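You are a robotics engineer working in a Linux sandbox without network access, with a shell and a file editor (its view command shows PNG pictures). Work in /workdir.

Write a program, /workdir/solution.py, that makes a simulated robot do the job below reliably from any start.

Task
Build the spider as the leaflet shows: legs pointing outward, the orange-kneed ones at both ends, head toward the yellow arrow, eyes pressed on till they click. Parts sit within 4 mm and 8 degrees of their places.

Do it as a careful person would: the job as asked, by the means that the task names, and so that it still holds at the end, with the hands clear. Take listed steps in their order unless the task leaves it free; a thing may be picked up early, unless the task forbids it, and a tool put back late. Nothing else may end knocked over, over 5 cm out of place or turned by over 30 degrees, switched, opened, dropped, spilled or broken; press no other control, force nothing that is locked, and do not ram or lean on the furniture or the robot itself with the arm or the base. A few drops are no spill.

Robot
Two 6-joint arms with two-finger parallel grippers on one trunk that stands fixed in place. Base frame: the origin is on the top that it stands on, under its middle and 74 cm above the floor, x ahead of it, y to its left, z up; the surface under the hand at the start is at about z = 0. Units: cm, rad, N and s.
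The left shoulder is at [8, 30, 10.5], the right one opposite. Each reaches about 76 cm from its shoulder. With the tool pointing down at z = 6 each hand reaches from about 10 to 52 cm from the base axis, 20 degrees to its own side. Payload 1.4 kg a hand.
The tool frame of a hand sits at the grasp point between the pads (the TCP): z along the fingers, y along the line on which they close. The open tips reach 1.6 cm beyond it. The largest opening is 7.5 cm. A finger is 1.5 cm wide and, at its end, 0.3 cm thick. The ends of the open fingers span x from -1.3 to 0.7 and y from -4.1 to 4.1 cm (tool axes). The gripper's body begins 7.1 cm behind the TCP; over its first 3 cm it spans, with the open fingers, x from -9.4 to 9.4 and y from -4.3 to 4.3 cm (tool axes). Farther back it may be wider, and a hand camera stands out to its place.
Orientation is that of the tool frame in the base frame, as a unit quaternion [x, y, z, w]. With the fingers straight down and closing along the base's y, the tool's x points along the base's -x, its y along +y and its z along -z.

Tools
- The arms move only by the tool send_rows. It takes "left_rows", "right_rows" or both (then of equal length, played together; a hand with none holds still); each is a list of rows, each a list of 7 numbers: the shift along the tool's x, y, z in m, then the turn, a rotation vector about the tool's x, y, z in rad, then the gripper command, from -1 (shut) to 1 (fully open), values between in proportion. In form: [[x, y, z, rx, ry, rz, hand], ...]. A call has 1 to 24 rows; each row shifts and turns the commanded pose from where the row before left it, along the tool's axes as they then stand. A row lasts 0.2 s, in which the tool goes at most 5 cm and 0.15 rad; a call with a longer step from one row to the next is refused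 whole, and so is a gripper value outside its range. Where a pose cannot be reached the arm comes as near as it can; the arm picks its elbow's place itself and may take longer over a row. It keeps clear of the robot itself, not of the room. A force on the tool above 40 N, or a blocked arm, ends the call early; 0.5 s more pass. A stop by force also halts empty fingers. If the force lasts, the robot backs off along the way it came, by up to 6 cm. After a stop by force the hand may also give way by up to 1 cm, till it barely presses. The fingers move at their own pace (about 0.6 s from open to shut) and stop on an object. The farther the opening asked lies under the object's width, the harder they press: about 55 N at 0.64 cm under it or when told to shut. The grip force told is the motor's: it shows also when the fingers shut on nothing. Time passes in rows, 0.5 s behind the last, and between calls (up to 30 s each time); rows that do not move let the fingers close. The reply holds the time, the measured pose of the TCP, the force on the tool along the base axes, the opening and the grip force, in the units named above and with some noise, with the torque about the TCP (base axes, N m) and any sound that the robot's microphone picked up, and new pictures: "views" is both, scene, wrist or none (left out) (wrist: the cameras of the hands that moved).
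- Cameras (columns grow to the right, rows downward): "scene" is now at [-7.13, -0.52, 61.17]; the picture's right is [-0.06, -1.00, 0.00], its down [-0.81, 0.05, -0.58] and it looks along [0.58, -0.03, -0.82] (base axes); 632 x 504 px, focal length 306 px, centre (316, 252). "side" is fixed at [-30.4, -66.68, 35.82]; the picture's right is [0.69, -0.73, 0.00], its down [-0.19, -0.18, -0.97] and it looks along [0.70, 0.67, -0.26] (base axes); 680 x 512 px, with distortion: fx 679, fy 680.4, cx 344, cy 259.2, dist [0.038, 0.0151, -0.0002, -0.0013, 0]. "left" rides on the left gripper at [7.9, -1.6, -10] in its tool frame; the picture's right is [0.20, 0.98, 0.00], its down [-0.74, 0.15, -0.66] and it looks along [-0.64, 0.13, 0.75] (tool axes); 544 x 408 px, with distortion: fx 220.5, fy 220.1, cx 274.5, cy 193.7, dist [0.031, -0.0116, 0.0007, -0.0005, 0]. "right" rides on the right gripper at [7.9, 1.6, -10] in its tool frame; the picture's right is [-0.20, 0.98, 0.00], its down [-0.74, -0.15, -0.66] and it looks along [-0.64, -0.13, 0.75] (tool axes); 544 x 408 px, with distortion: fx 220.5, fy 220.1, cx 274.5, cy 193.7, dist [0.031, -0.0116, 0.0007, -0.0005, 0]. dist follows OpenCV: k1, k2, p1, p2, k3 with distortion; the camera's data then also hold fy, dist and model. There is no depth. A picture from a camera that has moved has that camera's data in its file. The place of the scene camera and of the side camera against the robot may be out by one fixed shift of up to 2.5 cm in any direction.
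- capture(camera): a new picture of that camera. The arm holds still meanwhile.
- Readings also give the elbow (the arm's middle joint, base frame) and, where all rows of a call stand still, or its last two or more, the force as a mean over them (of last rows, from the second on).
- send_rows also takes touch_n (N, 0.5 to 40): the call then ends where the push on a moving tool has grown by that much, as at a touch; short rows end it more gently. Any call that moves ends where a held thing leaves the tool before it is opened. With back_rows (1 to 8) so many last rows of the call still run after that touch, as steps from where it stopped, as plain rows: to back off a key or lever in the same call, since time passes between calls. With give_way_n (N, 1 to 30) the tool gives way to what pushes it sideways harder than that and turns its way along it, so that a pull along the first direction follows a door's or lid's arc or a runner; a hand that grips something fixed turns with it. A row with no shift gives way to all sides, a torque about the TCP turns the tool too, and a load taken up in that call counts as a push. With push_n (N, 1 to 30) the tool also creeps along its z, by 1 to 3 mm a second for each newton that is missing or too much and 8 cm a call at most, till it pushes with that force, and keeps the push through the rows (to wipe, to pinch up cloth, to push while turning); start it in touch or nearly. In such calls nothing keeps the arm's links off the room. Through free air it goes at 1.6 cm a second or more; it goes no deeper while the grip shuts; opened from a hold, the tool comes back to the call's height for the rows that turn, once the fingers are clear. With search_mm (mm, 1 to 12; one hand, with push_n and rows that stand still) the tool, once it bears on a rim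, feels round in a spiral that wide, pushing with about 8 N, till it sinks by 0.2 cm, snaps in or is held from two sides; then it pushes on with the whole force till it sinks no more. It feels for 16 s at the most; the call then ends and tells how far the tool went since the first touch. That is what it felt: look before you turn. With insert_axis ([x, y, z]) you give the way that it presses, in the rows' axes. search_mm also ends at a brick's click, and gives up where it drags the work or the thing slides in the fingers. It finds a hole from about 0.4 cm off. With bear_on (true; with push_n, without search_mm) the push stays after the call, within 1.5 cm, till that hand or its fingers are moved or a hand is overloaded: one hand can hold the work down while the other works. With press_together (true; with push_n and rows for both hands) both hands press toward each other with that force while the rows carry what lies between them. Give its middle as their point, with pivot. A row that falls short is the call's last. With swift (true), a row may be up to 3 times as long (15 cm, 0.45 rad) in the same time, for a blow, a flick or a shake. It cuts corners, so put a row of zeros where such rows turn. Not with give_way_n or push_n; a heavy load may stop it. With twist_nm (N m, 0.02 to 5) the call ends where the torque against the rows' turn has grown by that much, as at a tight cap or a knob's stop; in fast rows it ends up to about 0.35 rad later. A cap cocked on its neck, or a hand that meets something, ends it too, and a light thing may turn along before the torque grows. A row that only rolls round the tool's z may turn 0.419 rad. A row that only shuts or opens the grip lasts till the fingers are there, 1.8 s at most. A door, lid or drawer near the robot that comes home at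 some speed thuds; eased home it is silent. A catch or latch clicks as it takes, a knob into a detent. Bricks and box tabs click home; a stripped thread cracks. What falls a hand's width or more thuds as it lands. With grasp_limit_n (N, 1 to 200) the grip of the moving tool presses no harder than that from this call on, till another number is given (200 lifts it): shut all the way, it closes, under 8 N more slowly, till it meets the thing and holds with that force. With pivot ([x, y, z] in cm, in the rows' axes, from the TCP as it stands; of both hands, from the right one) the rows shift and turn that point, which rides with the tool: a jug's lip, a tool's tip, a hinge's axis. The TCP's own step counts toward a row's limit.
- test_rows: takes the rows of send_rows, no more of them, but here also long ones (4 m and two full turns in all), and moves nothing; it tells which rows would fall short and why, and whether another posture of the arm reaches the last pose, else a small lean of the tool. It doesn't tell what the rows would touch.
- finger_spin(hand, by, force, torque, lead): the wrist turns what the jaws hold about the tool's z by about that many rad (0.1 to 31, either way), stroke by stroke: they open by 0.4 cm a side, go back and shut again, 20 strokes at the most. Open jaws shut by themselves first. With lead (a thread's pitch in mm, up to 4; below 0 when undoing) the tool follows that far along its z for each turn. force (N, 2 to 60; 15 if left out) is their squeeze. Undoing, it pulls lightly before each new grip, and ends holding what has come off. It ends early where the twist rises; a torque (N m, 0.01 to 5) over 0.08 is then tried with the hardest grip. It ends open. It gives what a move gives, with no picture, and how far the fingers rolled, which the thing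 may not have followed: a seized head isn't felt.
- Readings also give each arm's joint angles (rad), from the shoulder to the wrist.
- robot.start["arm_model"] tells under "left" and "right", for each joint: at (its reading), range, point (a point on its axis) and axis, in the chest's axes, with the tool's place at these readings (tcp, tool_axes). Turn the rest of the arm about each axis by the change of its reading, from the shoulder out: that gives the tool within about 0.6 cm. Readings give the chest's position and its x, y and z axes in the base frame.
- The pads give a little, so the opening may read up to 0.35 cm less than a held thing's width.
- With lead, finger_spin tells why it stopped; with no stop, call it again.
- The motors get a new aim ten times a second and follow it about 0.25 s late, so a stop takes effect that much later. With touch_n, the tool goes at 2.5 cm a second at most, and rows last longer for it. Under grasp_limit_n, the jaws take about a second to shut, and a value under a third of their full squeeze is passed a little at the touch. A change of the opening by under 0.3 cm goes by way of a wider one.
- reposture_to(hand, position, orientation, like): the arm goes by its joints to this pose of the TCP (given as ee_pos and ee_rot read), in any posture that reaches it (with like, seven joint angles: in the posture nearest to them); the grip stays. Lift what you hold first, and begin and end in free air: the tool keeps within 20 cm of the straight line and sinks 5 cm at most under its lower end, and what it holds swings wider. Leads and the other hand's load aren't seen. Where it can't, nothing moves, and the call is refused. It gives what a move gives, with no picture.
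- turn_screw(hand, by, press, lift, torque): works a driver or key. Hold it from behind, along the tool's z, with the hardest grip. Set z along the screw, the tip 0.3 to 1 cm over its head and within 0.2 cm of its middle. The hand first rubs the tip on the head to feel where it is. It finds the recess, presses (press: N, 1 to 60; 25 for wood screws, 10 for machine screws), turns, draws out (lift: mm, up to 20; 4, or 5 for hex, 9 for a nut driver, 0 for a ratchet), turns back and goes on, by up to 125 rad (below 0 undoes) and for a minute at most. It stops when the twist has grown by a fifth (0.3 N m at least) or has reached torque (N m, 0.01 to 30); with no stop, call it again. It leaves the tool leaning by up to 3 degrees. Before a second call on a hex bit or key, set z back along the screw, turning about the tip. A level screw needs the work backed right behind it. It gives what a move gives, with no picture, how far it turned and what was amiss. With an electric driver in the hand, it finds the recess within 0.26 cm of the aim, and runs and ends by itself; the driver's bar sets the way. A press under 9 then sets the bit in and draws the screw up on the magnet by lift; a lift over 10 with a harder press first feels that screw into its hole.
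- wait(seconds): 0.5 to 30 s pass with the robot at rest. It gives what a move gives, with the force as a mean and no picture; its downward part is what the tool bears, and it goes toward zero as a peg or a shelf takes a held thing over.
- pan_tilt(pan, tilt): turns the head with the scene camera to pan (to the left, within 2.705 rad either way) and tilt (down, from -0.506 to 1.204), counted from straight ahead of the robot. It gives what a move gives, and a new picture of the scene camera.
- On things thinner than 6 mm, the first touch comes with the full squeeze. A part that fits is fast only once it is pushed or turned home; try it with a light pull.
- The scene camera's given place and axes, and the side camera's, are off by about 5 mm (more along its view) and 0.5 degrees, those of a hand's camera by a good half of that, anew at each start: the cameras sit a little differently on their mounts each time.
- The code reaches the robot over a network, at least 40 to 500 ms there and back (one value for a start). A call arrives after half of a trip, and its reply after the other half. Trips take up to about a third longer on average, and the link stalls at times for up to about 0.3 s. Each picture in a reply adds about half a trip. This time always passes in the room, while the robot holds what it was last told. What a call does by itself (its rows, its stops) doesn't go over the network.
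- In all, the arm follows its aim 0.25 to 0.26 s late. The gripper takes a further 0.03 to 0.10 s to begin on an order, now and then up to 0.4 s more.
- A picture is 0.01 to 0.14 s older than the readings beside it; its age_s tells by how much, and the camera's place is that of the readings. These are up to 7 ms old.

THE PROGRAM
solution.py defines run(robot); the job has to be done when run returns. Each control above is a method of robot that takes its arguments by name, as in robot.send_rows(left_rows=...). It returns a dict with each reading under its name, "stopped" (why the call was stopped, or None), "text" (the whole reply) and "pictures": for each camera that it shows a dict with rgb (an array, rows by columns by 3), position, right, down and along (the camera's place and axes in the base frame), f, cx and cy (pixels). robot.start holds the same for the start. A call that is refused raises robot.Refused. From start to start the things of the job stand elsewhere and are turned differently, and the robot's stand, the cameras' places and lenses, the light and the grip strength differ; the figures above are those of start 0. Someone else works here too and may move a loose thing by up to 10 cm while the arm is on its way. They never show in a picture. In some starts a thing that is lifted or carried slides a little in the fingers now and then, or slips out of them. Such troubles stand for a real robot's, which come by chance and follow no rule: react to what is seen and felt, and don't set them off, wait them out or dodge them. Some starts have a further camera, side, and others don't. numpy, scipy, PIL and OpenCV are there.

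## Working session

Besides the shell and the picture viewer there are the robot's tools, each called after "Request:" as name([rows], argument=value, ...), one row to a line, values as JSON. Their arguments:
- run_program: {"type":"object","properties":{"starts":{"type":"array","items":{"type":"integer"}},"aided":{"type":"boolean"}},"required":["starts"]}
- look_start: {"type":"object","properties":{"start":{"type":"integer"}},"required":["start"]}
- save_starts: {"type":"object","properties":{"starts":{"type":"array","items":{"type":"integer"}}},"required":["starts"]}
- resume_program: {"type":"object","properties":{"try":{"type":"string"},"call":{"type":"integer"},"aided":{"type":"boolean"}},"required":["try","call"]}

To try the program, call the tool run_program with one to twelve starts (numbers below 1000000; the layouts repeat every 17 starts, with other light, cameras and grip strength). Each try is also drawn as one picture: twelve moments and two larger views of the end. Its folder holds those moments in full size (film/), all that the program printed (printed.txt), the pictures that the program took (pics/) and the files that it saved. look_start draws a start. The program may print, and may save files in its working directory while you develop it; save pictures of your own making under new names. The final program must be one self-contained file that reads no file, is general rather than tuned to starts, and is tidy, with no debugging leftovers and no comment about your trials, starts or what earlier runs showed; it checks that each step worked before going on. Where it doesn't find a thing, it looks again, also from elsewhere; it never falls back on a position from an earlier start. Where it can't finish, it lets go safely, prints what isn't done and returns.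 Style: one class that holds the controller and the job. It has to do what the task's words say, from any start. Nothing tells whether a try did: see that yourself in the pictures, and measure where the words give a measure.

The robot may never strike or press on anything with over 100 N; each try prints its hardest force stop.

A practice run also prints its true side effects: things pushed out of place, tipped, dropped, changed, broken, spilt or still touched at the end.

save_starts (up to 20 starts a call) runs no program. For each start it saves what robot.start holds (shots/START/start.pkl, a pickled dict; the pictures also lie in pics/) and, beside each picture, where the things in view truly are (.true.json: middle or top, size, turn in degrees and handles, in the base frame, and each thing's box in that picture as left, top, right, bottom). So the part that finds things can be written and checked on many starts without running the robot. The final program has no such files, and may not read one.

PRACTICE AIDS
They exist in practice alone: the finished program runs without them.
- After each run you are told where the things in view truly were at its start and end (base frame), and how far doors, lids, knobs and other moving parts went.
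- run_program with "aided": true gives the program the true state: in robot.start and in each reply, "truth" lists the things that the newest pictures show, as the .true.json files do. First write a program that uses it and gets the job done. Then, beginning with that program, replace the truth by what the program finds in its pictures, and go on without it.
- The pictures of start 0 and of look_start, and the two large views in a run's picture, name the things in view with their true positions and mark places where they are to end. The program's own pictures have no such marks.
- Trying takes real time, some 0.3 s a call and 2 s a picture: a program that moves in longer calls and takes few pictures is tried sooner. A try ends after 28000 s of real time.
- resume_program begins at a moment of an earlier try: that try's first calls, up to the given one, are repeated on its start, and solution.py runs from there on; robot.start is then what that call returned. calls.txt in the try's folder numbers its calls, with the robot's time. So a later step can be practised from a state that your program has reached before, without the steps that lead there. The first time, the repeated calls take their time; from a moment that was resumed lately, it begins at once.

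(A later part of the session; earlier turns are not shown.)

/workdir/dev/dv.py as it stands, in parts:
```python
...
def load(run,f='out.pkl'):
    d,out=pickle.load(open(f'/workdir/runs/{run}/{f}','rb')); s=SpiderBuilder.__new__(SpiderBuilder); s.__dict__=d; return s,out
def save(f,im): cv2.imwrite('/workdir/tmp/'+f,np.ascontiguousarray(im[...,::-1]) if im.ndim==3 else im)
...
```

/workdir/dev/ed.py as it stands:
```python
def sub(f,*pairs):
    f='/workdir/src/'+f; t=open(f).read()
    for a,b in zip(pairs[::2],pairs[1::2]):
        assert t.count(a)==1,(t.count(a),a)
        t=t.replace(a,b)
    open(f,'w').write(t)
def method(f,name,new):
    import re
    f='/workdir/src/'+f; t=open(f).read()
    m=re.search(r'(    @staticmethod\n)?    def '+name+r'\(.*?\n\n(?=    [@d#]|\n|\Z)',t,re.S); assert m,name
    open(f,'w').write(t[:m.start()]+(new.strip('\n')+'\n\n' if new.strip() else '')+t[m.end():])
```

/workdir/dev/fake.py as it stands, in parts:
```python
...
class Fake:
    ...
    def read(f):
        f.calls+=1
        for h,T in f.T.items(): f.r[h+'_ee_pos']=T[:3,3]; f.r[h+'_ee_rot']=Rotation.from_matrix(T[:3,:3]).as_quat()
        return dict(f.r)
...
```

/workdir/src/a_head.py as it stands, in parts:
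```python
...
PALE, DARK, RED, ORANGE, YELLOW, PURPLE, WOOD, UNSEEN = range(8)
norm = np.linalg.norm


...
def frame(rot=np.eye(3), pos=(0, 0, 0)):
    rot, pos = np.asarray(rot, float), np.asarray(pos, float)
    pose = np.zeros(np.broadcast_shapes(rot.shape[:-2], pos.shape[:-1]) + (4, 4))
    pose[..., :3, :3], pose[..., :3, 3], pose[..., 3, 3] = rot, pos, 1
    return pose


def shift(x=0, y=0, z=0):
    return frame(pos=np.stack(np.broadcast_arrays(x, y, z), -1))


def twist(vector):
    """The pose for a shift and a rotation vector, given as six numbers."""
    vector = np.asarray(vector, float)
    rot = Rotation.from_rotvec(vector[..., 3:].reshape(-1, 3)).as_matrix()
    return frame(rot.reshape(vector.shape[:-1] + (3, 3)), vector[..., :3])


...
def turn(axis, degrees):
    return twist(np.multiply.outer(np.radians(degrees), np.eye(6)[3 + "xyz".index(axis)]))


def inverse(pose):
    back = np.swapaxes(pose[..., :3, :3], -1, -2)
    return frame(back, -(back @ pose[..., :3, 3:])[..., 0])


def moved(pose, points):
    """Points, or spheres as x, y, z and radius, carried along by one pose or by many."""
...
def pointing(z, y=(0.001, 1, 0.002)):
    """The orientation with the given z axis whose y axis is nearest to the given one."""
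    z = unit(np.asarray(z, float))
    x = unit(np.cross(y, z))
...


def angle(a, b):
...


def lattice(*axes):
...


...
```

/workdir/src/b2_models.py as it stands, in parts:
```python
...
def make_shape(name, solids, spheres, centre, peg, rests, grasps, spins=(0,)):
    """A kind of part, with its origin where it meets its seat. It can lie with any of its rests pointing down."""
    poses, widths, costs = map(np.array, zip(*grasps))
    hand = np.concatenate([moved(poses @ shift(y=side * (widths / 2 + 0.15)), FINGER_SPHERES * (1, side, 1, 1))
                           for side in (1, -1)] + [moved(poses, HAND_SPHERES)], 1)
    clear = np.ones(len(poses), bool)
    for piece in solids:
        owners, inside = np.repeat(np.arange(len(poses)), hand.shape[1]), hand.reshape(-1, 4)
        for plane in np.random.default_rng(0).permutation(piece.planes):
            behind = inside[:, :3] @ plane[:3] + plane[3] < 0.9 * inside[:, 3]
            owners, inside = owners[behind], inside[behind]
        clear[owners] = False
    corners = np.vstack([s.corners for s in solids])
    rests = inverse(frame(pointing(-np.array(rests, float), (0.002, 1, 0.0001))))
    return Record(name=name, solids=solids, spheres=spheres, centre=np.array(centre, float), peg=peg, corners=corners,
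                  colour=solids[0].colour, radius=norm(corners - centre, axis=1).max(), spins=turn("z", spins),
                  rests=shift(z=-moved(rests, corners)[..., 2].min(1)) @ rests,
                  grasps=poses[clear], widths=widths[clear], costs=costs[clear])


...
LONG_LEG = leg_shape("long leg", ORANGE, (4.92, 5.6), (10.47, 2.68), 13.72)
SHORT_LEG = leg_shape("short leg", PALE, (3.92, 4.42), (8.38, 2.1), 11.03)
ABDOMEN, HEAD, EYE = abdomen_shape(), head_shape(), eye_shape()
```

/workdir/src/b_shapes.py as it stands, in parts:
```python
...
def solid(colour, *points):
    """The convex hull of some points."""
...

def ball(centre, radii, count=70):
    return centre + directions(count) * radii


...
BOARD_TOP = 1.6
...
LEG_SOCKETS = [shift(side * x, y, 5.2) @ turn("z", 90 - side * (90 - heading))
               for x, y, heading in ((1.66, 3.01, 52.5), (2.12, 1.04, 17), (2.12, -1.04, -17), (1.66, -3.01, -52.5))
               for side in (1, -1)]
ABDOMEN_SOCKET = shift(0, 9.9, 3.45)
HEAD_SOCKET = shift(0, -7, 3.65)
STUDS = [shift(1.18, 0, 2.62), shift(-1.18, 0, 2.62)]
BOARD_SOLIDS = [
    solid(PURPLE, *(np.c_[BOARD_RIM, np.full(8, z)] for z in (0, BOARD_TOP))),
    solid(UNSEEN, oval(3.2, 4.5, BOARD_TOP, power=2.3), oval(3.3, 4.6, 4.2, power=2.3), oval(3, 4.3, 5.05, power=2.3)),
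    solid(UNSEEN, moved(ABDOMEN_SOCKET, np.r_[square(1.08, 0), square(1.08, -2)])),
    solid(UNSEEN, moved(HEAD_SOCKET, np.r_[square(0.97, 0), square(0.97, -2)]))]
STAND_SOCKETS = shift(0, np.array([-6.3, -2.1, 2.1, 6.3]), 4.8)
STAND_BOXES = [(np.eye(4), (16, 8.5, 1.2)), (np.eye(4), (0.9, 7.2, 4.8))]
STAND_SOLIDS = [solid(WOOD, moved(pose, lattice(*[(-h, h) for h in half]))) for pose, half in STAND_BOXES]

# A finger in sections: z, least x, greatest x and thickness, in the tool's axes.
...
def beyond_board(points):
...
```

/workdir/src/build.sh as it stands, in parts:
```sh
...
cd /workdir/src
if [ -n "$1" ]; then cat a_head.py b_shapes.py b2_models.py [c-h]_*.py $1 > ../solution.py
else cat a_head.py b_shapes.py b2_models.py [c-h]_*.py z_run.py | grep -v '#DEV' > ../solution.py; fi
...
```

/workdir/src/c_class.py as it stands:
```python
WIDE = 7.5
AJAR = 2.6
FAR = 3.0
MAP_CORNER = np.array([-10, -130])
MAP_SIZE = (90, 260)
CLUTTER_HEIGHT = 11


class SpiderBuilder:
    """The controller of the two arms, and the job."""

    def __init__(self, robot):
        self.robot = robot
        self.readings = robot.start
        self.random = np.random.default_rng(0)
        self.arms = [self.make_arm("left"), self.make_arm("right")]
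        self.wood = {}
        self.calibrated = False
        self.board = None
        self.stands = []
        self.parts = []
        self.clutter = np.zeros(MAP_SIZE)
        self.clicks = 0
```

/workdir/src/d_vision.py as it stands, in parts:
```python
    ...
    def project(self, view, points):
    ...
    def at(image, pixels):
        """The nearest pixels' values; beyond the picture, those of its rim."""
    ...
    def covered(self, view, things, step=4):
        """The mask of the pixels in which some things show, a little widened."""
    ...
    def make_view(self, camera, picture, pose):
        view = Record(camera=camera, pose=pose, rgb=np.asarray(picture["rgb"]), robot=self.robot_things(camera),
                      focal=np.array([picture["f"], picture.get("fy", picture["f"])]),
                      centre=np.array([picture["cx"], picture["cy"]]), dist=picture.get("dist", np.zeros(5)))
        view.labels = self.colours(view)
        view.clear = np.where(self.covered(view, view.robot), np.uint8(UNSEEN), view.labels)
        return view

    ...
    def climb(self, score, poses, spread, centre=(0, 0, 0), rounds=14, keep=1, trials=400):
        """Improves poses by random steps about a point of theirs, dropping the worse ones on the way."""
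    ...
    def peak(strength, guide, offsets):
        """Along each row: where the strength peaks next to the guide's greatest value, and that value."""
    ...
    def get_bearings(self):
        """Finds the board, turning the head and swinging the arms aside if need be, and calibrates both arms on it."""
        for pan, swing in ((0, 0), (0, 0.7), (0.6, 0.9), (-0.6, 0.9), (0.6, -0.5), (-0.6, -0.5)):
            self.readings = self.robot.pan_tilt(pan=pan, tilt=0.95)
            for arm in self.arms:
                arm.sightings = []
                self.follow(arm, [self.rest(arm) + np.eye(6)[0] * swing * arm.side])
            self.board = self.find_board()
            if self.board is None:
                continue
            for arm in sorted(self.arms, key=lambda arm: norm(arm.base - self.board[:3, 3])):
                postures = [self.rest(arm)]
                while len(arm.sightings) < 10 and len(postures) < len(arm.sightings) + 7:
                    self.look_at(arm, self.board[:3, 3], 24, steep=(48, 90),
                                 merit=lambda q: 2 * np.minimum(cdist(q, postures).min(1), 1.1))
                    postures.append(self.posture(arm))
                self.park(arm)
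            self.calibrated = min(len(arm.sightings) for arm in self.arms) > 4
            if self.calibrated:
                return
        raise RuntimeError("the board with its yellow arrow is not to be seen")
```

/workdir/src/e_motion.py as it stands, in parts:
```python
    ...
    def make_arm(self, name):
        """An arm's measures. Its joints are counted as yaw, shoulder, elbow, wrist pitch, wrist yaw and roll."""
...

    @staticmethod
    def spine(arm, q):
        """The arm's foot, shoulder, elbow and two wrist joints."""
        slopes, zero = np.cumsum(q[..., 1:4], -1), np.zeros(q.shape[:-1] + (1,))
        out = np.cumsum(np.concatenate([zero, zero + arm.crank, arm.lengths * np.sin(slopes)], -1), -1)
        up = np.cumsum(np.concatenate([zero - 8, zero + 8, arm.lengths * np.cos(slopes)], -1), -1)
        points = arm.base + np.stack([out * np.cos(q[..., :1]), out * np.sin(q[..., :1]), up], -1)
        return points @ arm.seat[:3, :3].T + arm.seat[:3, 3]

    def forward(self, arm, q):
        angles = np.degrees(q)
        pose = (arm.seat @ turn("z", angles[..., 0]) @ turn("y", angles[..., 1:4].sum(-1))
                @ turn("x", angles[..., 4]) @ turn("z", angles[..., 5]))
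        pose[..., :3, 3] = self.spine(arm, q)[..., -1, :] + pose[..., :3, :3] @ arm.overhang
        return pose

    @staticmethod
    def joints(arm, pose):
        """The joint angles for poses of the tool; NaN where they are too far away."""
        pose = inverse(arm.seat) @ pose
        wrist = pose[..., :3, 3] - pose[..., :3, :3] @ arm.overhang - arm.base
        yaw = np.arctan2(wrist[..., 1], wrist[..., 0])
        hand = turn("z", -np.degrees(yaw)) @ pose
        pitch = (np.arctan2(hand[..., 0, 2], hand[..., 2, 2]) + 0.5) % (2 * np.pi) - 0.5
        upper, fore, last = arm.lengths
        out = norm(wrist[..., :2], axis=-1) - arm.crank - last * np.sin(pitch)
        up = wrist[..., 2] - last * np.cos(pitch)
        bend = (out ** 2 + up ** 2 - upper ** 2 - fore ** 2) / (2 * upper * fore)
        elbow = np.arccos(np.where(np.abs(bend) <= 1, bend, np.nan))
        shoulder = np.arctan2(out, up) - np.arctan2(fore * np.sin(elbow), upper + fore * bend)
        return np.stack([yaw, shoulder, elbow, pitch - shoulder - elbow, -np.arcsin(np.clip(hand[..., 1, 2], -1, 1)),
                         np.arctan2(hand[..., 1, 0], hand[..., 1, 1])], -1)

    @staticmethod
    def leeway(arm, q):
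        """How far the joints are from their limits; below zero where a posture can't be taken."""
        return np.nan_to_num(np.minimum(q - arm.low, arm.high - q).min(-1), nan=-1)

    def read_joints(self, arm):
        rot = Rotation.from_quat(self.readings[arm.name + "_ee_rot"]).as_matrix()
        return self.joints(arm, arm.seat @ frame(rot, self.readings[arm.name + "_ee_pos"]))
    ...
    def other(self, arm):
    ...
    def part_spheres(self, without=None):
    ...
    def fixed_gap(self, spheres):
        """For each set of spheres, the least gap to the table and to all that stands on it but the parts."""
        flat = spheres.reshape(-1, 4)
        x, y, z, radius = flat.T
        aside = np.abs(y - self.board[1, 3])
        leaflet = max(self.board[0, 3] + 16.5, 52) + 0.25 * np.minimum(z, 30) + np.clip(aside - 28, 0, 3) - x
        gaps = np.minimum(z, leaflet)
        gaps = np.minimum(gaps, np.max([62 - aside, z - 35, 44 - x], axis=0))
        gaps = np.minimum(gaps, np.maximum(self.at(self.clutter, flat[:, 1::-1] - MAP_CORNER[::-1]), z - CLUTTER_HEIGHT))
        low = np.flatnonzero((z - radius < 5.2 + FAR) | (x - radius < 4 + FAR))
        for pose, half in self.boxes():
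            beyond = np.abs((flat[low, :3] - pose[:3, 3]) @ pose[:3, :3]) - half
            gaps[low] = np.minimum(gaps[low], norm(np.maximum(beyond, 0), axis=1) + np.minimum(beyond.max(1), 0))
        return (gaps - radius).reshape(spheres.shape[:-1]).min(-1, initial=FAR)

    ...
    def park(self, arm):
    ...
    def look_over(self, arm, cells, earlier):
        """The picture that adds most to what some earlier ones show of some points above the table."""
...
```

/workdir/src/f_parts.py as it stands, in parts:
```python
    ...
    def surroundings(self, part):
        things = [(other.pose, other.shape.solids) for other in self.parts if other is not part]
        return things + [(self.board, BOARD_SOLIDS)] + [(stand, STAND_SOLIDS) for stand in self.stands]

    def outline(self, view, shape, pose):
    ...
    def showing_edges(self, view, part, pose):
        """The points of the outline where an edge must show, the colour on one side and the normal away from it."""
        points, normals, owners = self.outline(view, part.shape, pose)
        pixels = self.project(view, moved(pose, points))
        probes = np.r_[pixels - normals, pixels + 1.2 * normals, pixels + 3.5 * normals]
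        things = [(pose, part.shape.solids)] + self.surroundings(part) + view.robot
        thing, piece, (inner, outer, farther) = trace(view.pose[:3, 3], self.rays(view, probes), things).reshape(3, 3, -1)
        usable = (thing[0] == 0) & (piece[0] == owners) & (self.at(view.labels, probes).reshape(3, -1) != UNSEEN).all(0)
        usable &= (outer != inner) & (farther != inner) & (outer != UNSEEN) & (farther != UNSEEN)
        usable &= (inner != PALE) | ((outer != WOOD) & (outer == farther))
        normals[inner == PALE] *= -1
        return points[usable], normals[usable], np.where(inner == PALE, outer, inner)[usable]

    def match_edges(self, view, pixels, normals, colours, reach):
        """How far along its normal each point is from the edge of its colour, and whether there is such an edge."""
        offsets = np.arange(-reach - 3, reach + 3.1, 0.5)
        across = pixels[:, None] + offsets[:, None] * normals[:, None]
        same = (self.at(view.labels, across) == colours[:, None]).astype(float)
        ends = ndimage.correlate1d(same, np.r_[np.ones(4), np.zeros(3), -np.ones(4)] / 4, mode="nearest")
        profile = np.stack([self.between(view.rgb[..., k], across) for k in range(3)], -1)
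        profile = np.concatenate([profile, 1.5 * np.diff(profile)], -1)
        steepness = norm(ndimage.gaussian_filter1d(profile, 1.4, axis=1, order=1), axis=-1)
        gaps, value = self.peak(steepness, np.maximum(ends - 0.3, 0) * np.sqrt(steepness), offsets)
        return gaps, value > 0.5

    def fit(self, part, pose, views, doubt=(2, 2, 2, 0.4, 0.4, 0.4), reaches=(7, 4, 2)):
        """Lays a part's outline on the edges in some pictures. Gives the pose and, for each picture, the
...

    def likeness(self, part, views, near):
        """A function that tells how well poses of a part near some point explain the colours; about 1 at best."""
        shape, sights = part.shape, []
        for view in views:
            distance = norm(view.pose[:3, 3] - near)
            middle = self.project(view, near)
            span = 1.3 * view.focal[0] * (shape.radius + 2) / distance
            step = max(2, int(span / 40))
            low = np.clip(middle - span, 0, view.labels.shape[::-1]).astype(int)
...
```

View /workdir/tmp/a.png

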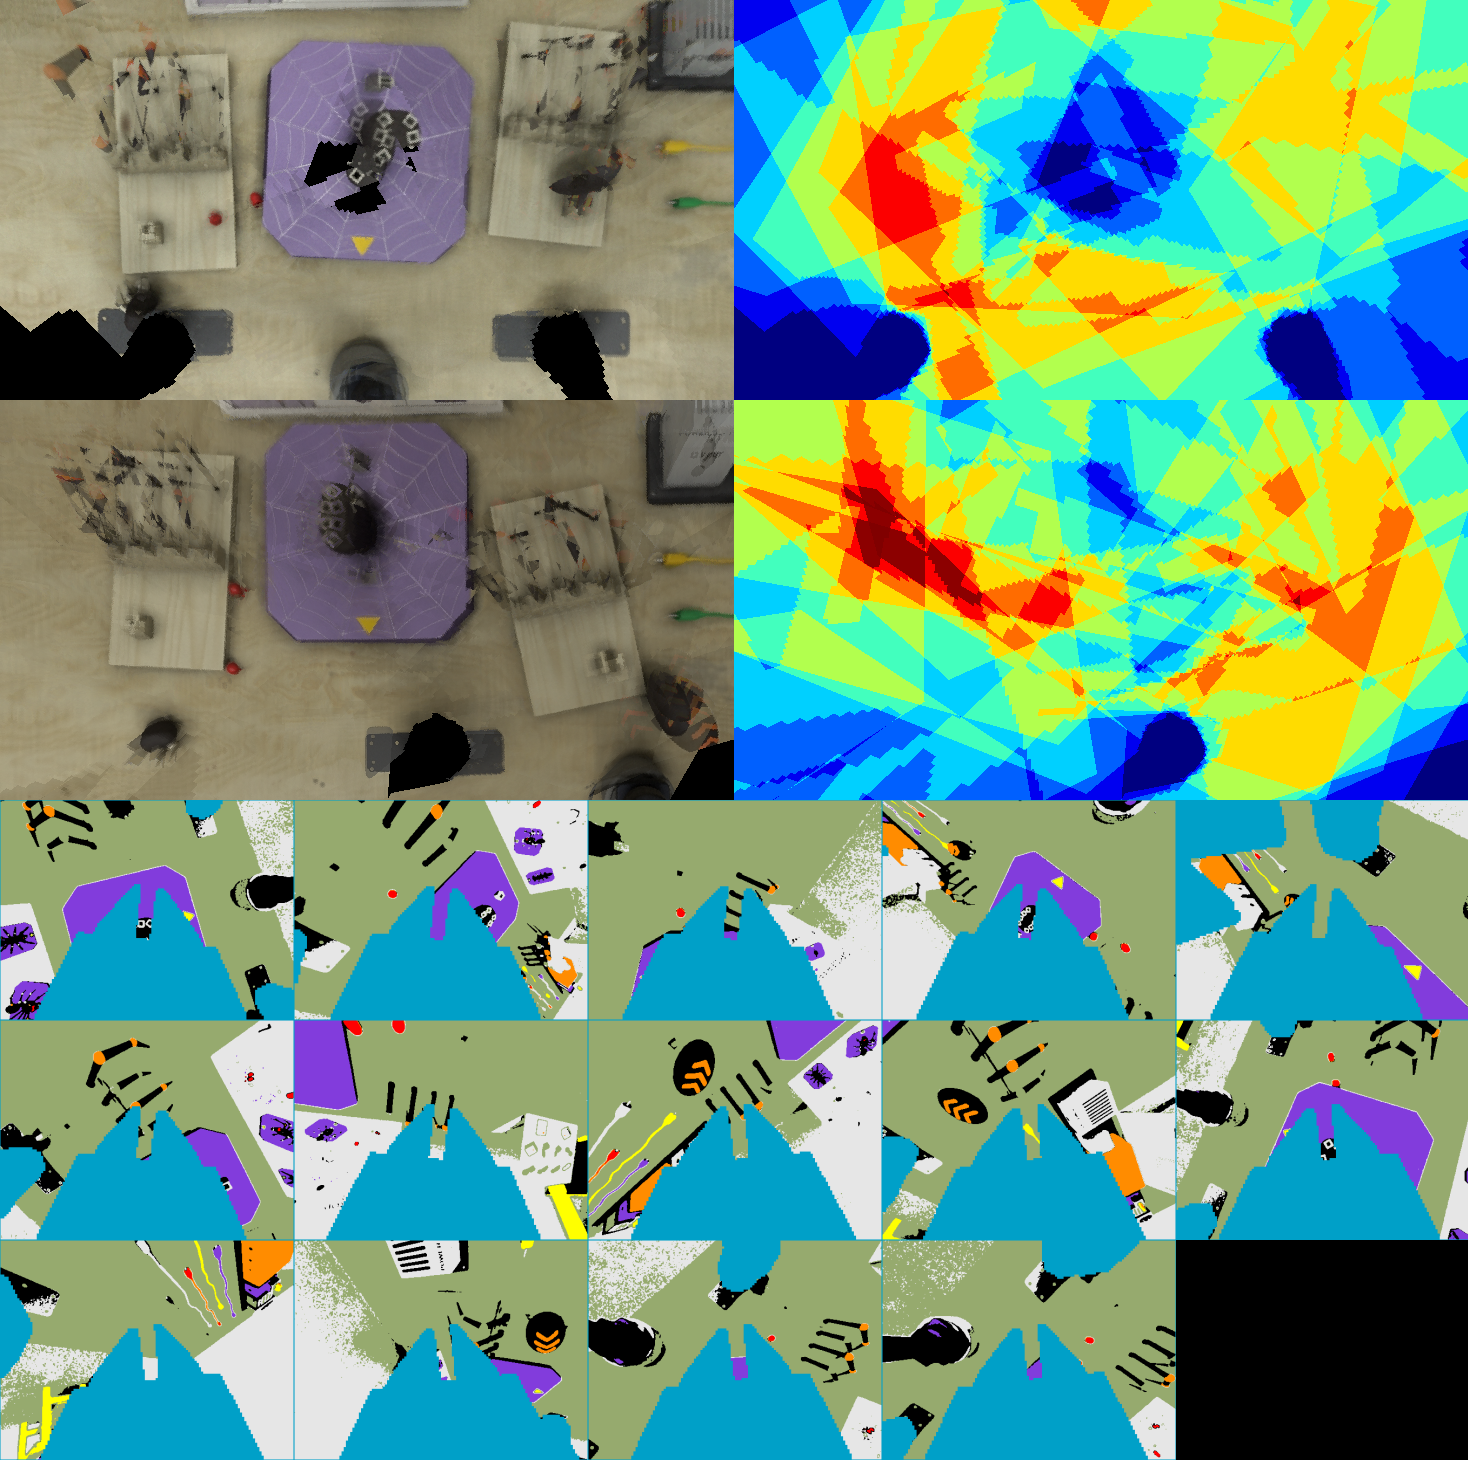

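```bash
cd /workdir/dev; python - <<'E'
from ed import *
t=open('../src/f_parts.py').read(); t=t[:t.index('    def likeness')]
t+='''    @staticmethod
    def agreement(tally):
        return tally[:, 0].sum() / (tally[:, 1].sum() + 12)

    def telling(self, views, part):
        """The pictures that show a part, the best first."""
        points = moved(part.pose, part.shape.spheres[:, :3])
        worth = [np.mean(self.at(view.clear, self.project(view, points)) != UNSEEN) / norm(view.pose[:3, 3] - points[0])
                 for view in views]
        return [views[i] for i in np.argsort(worth)[::-1] if worth[i] > 0][:6]

    def identify(self, part, views):
        """Finds out how a part lies whose middle is roughly known. Tells how well that agrees with the pictures."""
        shape = part.shape
        poses = [part.pose]
        if shape not in LEGS:
            poses += list(frame(shape.lies[:, :3, :3], moved(part.pose, shape.centre)) @ frame(pos=-shape.centre))
        for used, reaches, keep in ((3, (7,), 20), (6, (5, 3), 4), (6, (3, 2), 1)):
            fits = sorted((self.fit(part, pose, views[:used], reaches=reaches) for pose in poses),
                          key=lambda fit: -self.agreement(fit[1]))
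            poses = [pose for pose, _ in fits[:keep]]
        pose, tally = fits[0]
        if np.radians(angle(pose[:3, 2], UP)) * shape.radius < 0.33:
            pose = frame(pointing(UP, pose[:3, 1]), moved(pose, shape.centre)[0]) @ frame(pos=-shape.centre)
        elif shape is EYE:
            pose = frame(pointing(pose[:3, 2], UP), pose[:3, 3])
        part.pose = pose
        return self.agreement(tally) * ((tally[:, 0] > 6).sum() > 1)

    def colour_fields(self, views, low, high):
        """For black and for red, a grid of half centimetres with the share of the pictures that show
        that colour there, where no known thing accounts for it."""
        xs, ys, zs = (np.arange(a, b, 0.5) for a, b in zip(low, high))
        counts = np.zeros((3, len(xs), len(ys), len(zs)), np.uint8)
        for view in views:
            known = self.covered(view, [(self.board, BOARD_SOLIDS[1:]), (np.eye(4), self.fixtures)] + [
                (part.pose, part.shape.solids) for part in self.parts], step=2)
            eyes = self.covered(view, [(part.pose, EYE.solids) for part in self.parts if part.shape is EYE])
            labels = np.where(np.where(view.clear == RED, eyes, known), np.uint8(UNSEEN), view.clear)
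            for k, z in enumerate(zs):
                seen = self.at(labels, self.project(view, lattice(xs, ys, [z]))).reshape(len(xs), -1)
                counts[..., k] += np.array([(seen == DARK) | (seen == ORANGE), seen == RED, seen != UNSEEN])
        return {DARK: counts[0] / (counts[2] + np.float32(0.8)), RED: counts[1] / (counts[2] + np.float32(0.8))}

    def discover(self, views, low, high):
        """Looks for the parts that are missing, between two corners."""
        fields = self.colour_fields(views, low, high)

        def cells(points):
            return tuple(np.moveaxis(np.clip(np.rint(2 * (points - low)).astype(int), 0, np.array(field.shape) - 1), -1, 0))

        def score(poses):
            return field[cells(moved(poses, shape.core))].mean(1) - 0.6 * field[cells(moved(poses, shape.halo))].mean(1)

        for shape in (EYE, ABDOMEN, LONG_LEG, SHORT_LEG, HEAD):
            field = fields[shape.colour].copy()
            for _ in range(self.missing(shape) + 4):
                seeds = np.argwhere(field > 0.5)
                if not self.missing(shape) or not len(seeds):
                    break
                odds = field[tuple(seeds.T)].astype(float) ** 8
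                seeds = low + 0.5 * self.random.choice(seeds, 6000, p=odds / odds.sum())
                rots = np.r_[self.random.choice(shape.lies, 4500), twist(self.random.normal(size=(1500, 6)) * 2)][:, :3, :3]
                poses = frame(rots, seeds) @ frame(pos=-self.random.choice(shape.core, 6000))
                poses = poses[np.argsort(-score(poses))[:100]]
                spread = np.repeat([0.8, 1.6 / shape.radius], 3)
                part = Record(shape=shape, pose=self.climb(score, poses, spread, shape.centre, 24)[0][0], studied=False)
                taken = cells(moved(part.pose, shape.bulk))
                telling = self.telling(views, part)
                if len(telling) > 1 and self.identify(part, telling) > 0.5:
                    self.parts.append(part)
                    taken = cells(moved(part.pose, shape.bulk))
                    fields[shape.colour][taken] = 0
                field[taken] = 0

    def missing(self, shape):
        return sum(step.shape is shape for step in self.steps) - sum(part.shape is shape for part in self.parts)

    def find_stands(self):
        """A stand is wherever legs stand in a row beside the board."""
        for side in (1, -1):
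            legs = np.array([part.pose for part in self.parts if part.shape in LEGS and part.pose[2, 2] > 0.95
                             and side * (part.pose[1, 3] - self.board[1, 3]) > 15])
            if len(legs) > 3 or len(legs) and side not in self.stands:
                ends = legs[np.argsort(legs[:, 1, 3])[[0, -1]], :2, 3]
                across = np.r_[ends[1] - ends[0], 0] + legs[:, :3, 1].mean(0)
                self.stands[side] = frame(pointing(UP, across), [*ends.mean(0), 0])

    def map_clutter(self, views):
        """Marks as free the room through which the bare table was seen, and that round the things of the job."""
        points = lattice(*map(np.arange, MAP_SIZE)) + MAP_CORNER
        bare, seen = np.zeros((2, len(points)))
        for view in views:
            labels = np.where(cv2.blur((view.clear == WOOD).astype(np.float32), (5, 5)) > 0.55, WOOD, view.clear // UNSEEN * UNSEEN)
            labels = self.at(labels, self.project(view, points))
            bare, seen = bare + (labels == WOOD), seen + (labels != UNSEEN)
        free = (bare > np.minimum(0.4 * seen, 1)) | (beyond_board(moved(inverse(self.board), points)) < 3)
        for stand in self.stands.values():
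            free |= (np.abs(moved(inverse(stand), points)[:, :2]) < (19, 11.5)).all(1)
        for pose, half in self.robot_boxes():
            free |= (np.abs(points - pose[:3, 3]) < np.add(half, (5, 5, 20))).all(1)
        self.free |= free.reshape(MAP_SIZE)
        for *centre, radius in self.part_spheres():
            low, high = (np.maximum(np.rint(centre - MAP_CORNER + reach), 0).astype(int) for reach in (-radius - 2, radius + 3))
            self.free[tuple(map(slice, low, high))] = True
        self.clutter = ndimage.distance_transform_edt(self.free | (ndimage.uniform_filter(1.0 * self.free, 3) > 0.87)) - 0.5

    def survey(self, near=None):
        """Looks over the work area, or round a point, for missing parts and for things that are in the way."""
        middle, half = ((29, self.board[1, 3]), (27, 50)) if near is None else (near[:2], (13, 13))
        low, high = np.r_[np.subtract(middle, half), 0.25], np.r_[np.add(middle, half), 14]
        cells = lattice(*(np.arange(a + 3, b, 5) for a, b in zip(low[:2], high)), [3])
        views = []
        for arm in self.arms:
            for _ in range(round((15 if near is None else 6) * np.clip(0.5 + cells[:, 1] * arm.side / 40, 0, 1).mean())):
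                self.park(self.other(arm))
                views.append(self.look_over(arm, cells, views))
        self.dump("survey", views, low, high)  #DEV
        self.discover(views, low, high)
        self.find_stands()
        self.map_clutter(views)

'''
open('../src/f_parts.py','w').write(t)
sub('f_parts.py','''        return things + [(self.board, BOARD_SOLIDS)] + [(stand, STAND_SOLIDS) for stand in self.stands]
''','''        things += [(stand, STAND_SOLIDS[side]) for side, stand in self.stands.items()]
        return things + [(self.board, BOARD_SOLIDS), (np.eye(4), self.fixtures)]
''','''        usable &= (inner != PALE) | ((outer != WOOD) & (outer == farther))
''','''        usable &= (inner != PALE) | (outer == farther)
''','''        gaps, value = self.peak(steepness,''','''        ends[colours == WOOD] = (steepness[colours == WOOD] > view.grain) & (np.abs(offsets) < 3)
        gaps, value = self.peak(steepness,''')
sub('d_vision.py','''        view.clear = np.where(''','''        grey = cv2.GaussianBlur(view.rgb[..., 1].astype(np.float32), (0, 0), 0.7)
        view.grain = 0.8 + 3 * np.median(np.abs(np.diff(grey))[view.labels[:, 1:] != DARK])
        view.clear = np.where(''')
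sub('a_head.py','norm = np.linalg.norm\n','UP = np.array([0, 0, 1.0])\nnorm = np.linalg.norm\n')
sub('b_shapes.py','''STAND_BOXES = [(np.eye(4), (16, 8.5, 1.2)), (np.eye(4), (0.9, 7.2, 4.8))]
STAND_SOLIDS = [solid(WOOD, moved(pose, lattice(*[(-h, h) for h in half]))) for pose, half in STAND_BOXES]
''','''STAND_BOXES = {side: [(np.eye(4), (16, 8.5, 1.2)), (np.eye(4), (1.7, 8.5, 3)), (np.eye(4), (1, 7.3, 4.8)),
                      (shift(-10, 3.9 * side), (1.5, 1.5, 3.2))] for side in (1, -1)}
STAND_SOLIDS = {side: [block(WOOD, *box) for box in boxes] for side, boxes in STAND_BOXES.items()}
''','''def ball(centre''','''def block(colour, pose, half):
    return solid(colour, moved(pose, lattice(*[(-size, size) for size in half])))


def ball(centre''')
sub('b2_models.py','''    return Record(name=name, solids''','''    bulk = np.unique(np.rint(3 * np.vstack([s[:3] + lattice(*[np.arange(-s[3] - 0.5, s[3] + 0.6, 0.33)] * 3) for s in spheres])), axis=0) / 3
    outside = (cdist(bulk, spheres[:, :3]) - spheres[:, 3]).min(1)
    bulk, outside = bulk[outside < 0.75], outside[outside < 0.75]
    picks = np.random.default_rng(0)
    core = picks.choice(bulk[outside < -0.15], 600)
    core = core[np.any([(core @ s.planes[:, :3].T + s.planes[:, 3]).max(1) < -0.2 for s in solids if s.colour != PALE], axis=0)]
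    lies = turn("z", np.arange(0, 360, 30))[:, None] @ np.r_[rests, [np.eye(4)]]
    return Record(name=name, bulk=bulk, core=core[:50], halo=picks.choice(bulk[outside > 0.6], 50), lies=lies.reshape(-1, 4, 4),
                  solids''','ABDOMEN, HEAD, EYE =','LEGS = (LONG_LEG, SHORT_LEG)\nABDOMEN, HEAD, EYE =')
method('e_motion.py','boxes','''
    def robot_boxes(self):
        """The camera's mast and the arms' foot plates, as poses and half sizes."""
        return [(shift(x=-3), (6.5, 3.5, 80)), (np.eye(4), (5, 5, 2))] + [
            (arm.seat @ shift(*arm.base[:2]), (3.8, 10.3, 2.1)) for arm in self.arms]

    def boxes(self):
        """All that stands fixed, as poses and half sizes."""
        board = [(15, 11.5, BOARD_TOP), (10.5, 16, BOARD_TOP), (13.2, 14.2, BOARD_TOP), (3.1, 2.8, 5.2), (2.3, 4.3, 5.2)]
        return ([(self.board, half) for half in board] + self.robot_boxes()
                + [(self.board @ socket @ shift(z=-1.1), (1.1, 1.1, 1.1)) for socket in (ABDOMEN_SOCKET, HEAD_SOCKET)]
                + [(stand @ pose, half) for side, stand in self.stands.items() for pose, half in STAND_BOXES[side]])
''')
sub('e_motion.py','''        gaps = np.minimum(gaps, np.maximum(self.at(self.clutter, flat[:, 1::-1] - MAP_CORNER[::-1]), z - CLUTTER_HEIGHT))
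''','''        cells = np.clip(np.rint(flat[:, :3] - MAP_CORNER).astype(int), 0, MAP_SIZE - 1)
        gaps = np.minimum(gaps, np.hypot(np.maximum(self.clutter[tuple(cells.T)], 0), np.maximum(z - MAP_SIZE[2], 0)))
''','(x - radius < 4 + FAR)','(x - radius < 4 + FAR)')
open('../src/c_class.py','w').write('''WIDE = 7.5
AJAR = 2.6
FAR = 3.0
MAP_CORNER = np.array([-10, -100, 0.5])
MAP_SIZE = np.array([75, 200, 11])


class SpiderBuilder:
    """The controller of the two arms, and the job."""

    def __init__(self, robot):
        self.robot = robot
        self.readings = robot.start
        self.random = np.random.default_rng(0)
        self.arms = [self.make_arm("left"), self.make_arm("right")]
        self.wood = {}
        self.calibrated = False
        self.board = None
        self.fixtures = []
        self.stands = {}
        self.parts = []
        self.free = np.zeros(MAP_SIZE, bool)
        self.clutter = np.zeros(MAP_SIZE)
        self.clicks = 0
        legs = zip([LONG_LEG] * 2 + [SHORT_LEG] * 4 + [LONG_LEG] * 2, LEG_SOCKETS)
        self.steps = [Record(shape=shape, socket=socket, part=None) for shape, socket in
                      [(ABDOMEN, ABDOMEN_SOCKET), *legs, (HEAD, HEAD_SOCKET), *((EYE, stud) for stud in STUDS)]]

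''')
sub('d_vision.py','''            if self.calibrated:
                return
''','''            if self.calibrated:
                self.fixtures = [block(UNSEEN, *box) for box in self.robot_boxes()]
                return
''')
E
../src/build.sh x_survey.py
cat > s2.py <<'E'
from dv import *
ims=[]
for run in sys.argv[1:]:
    s,o=load(run); V=o['survey']; n=SpiderBuilder(Record(start=pickle.load(open('/workdir/shots/0/start.pkl','rb'))))
    for k in('stands','free','clutter','steps'): setattr(s,k,getattr(n,k))
    s.fixtures=[block(UNSEEN,*b) for b in s.robot_boxes()]
    for view in V:
        grey = cv2.GaussianBlur(view.rgb[..., 1].astype(np.float32), (0, 0), 0.7); view.grain = 0.8 + 3 * np.median(np.abs(np.diff(grey))[view.labels[:, 1:] != DARK])
    f=s.identify
    def idf(p,v): t=time.time(); a=f(p,v); print('  ',p.shape.name,len(v),round(a,2),moved(p.pose,(p.shape.corners.min(0)+p.shape.corners.max(0))/2)[0].round(1),'tilt',round(angle(p.pose[:3,2],UP)),'yaw',round(np.degrees(np.arctan2(p.pose[1,0],p.pose[0,0]))),'%.1fs'%(time.time()-t)); return a
    s.identify=idf; t=time.time()
    s.discover(V,np.array([2,s.board[1,3]-50,.25]),np.array([56,s.board[1,3]+50,14])); s.find_stands(); print(run,len(s.parts),time.time()-t,V[0].grain); s.map_clutter(V)
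    H=((s.clutter<0)*np.arange(1,12)).max(2)[::-1,::-1]; ims.append(cv2.resize((H*23).astype('u1'),None,fx=4,fy=4,interpolation=0))
save('a.png',np.vstack(ims))
E
OMP_NUM_THREADS=1 python s2.py 014_start20 014_start26
```

```text
   eye 6 0.88 [25.1 22.1  2.1] tilt 0 yaw 36 0.7s
   eye 3 0.81 [28.4 16.2  0.9] tilt 103 yaw 116 0.5s
   abdomen 6 0.83 [ 30.4 -31.4   5.1] tilt 0 yaw 15 4.2s
   long leg 6 0.85 [40.3 26.4  6.2] tilt 0 yaw 3 0.1s
   long leg 6 0.78 [39.9 35.   6.2] tilt 0 yaw 3 0.1s
   long leg 6 0.49 [ 42.5 -27.2   6.1] tilt 15 yaw 175 0.1s
   long leg 6 0.18 [ 47.1 -44.8  -2.6] tilt 39 yaw 77 0.1s
   long leg 6 0.0 [10.9 28.2 -0.3] tilt 76 yaw -140 0.1s
   long leg 6 0.34 [ 43.  -49.    3.7] tilt 120 yaw -123 0.1s
   long leg 6 0.73 [ 44.3 -31.7   6.3] tilt 0 yaw -6 0.1s
   long leg 6 0.0 [ 27.6 -25.3   5.8] tilt 30 yaw 109 0.1s
   short leg 6 0.06 [17.1 31.4 -0.7] tilt 67 yaw 10 0.1s
   short leg 6 0.51 [ 42.6 -27.2   6.7] tilt 14 yaw 174 0.1s
   short leg 6 0.3 [ 46.2 -46.   -2.2] tilt 35 yaw 86 0.1s
   short leg 5 0.24 [ 46.9 -49.3  -1.9] tilt 36 yaw 80 0.1s
   short leg 6 0.24 [ 42.4 -46.9   4.2] tilt 55 yaw 60 0.1s
   short leg 6 0.09 [ 28.7 -36.1   1.4] tilt 53 yaw -74 0.1s
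   short leg 6 0.0 [ 58.7 -48.   -1.6] tilt 75 yaw -155 0.1s
   short leg 6 0.13 [ 45.2 -46.5  -1.1] tilt 61 yaw -133 0.1s
   head 6 0.23 [13.8 33.2  0.2] tilt 51 yaw -151 2.8s
   head 6 0.26 [ 47.3 -45.5   0.4] tilt 134 yaw 159 2.4s
   head 6 0.2 [ 46.6 -48.2  -1.5] tilt 80 yaw 15 2.3s
   head 5 0.22 [ 45.2 -51.3   4.2] tilt 135 yaw -131 2.1s
   head 5 0.39 [13.6 33.2  1.7] tilt 88 yaw -91 2.6s
014_start20 7 21.18583035469055 4.2825975
   eye 6 0.83 [29.8 60.2  1. ] tilt 0 yaw 11 0.7s
   eye 4 0.71 [17.8 60.5  1. ] tilt 0 yaw -32 0.7s
   abdomen 6 0.61 [13.3 -2.9  4. ] tilt 0 yaw -66 4.6s
   long leg 6 0.24 [44.7 -6.3 -0.9] tilt 47 yaw 68 0.1s
   long leg 6 0.35 [40.8 -6.4  4. ] tilt 114 yaw -132 0.1s
   long leg 6 0.78 [40.7 67.2  6.1] tilt 0 yaw -3 0.1s
   long leg 6 0.79 [41.1 75.7  6.2] tilt 0 yaw -3 0.1s
   long leg 6 0.53 [32.7  9.   6. ] tilt 15 yaw -168 0.1s
   long leg 6 0.5 [31.9 13.2  6. ] tilt 15 yaw -168 0.1s
   short leg 6 0.15 [39.9 -6.2 -0. ] tilt 50 yaw -137 0.1s
   short leg 6 0.3 [ 44.4 -11.3   0.3] tilt 53 yaw 119 0.1s
   short leg 6 0.15 [43.4 -3.  -0. ] tilt 38 yaw 180 0.1s
   short leg 6 0.0 [49.3 -9.8 -1.5] tilt 72 yaw -51 0.1s
   short leg 6 0.32 [44.4 -8.9 -0.1] tilt 40 yaw -90 0.1s
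   short leg 6 0.0 [15.9 -2.8 -5.8] tilt 115 yaw 19 0.1s
   short leg 6 0.11 [15.3 -0.4  3.3] tilt 52 yaw 53 0.1s
   short leg 6 0.31 [14.5 -4.  -1.2] tilt 67 yaw 63 0.1s
   head 6 0.31 [45.8 -3.7  1.1] tilt 159 yaw -72 2.5s
   head 6 0.18 [45.8 -8.9 -1.3] tilt 33 yaw 6 2.3s
   head 5 0.22 [ 43.7 -13.6   1.5] tilt 54 yaw -3 2.4s
   head 3 0.66 [ 7.2 70.8  2.1] tilt 152 yaw 112 1.8s
014_start26 8 18.464096307754517 2.8897827
```

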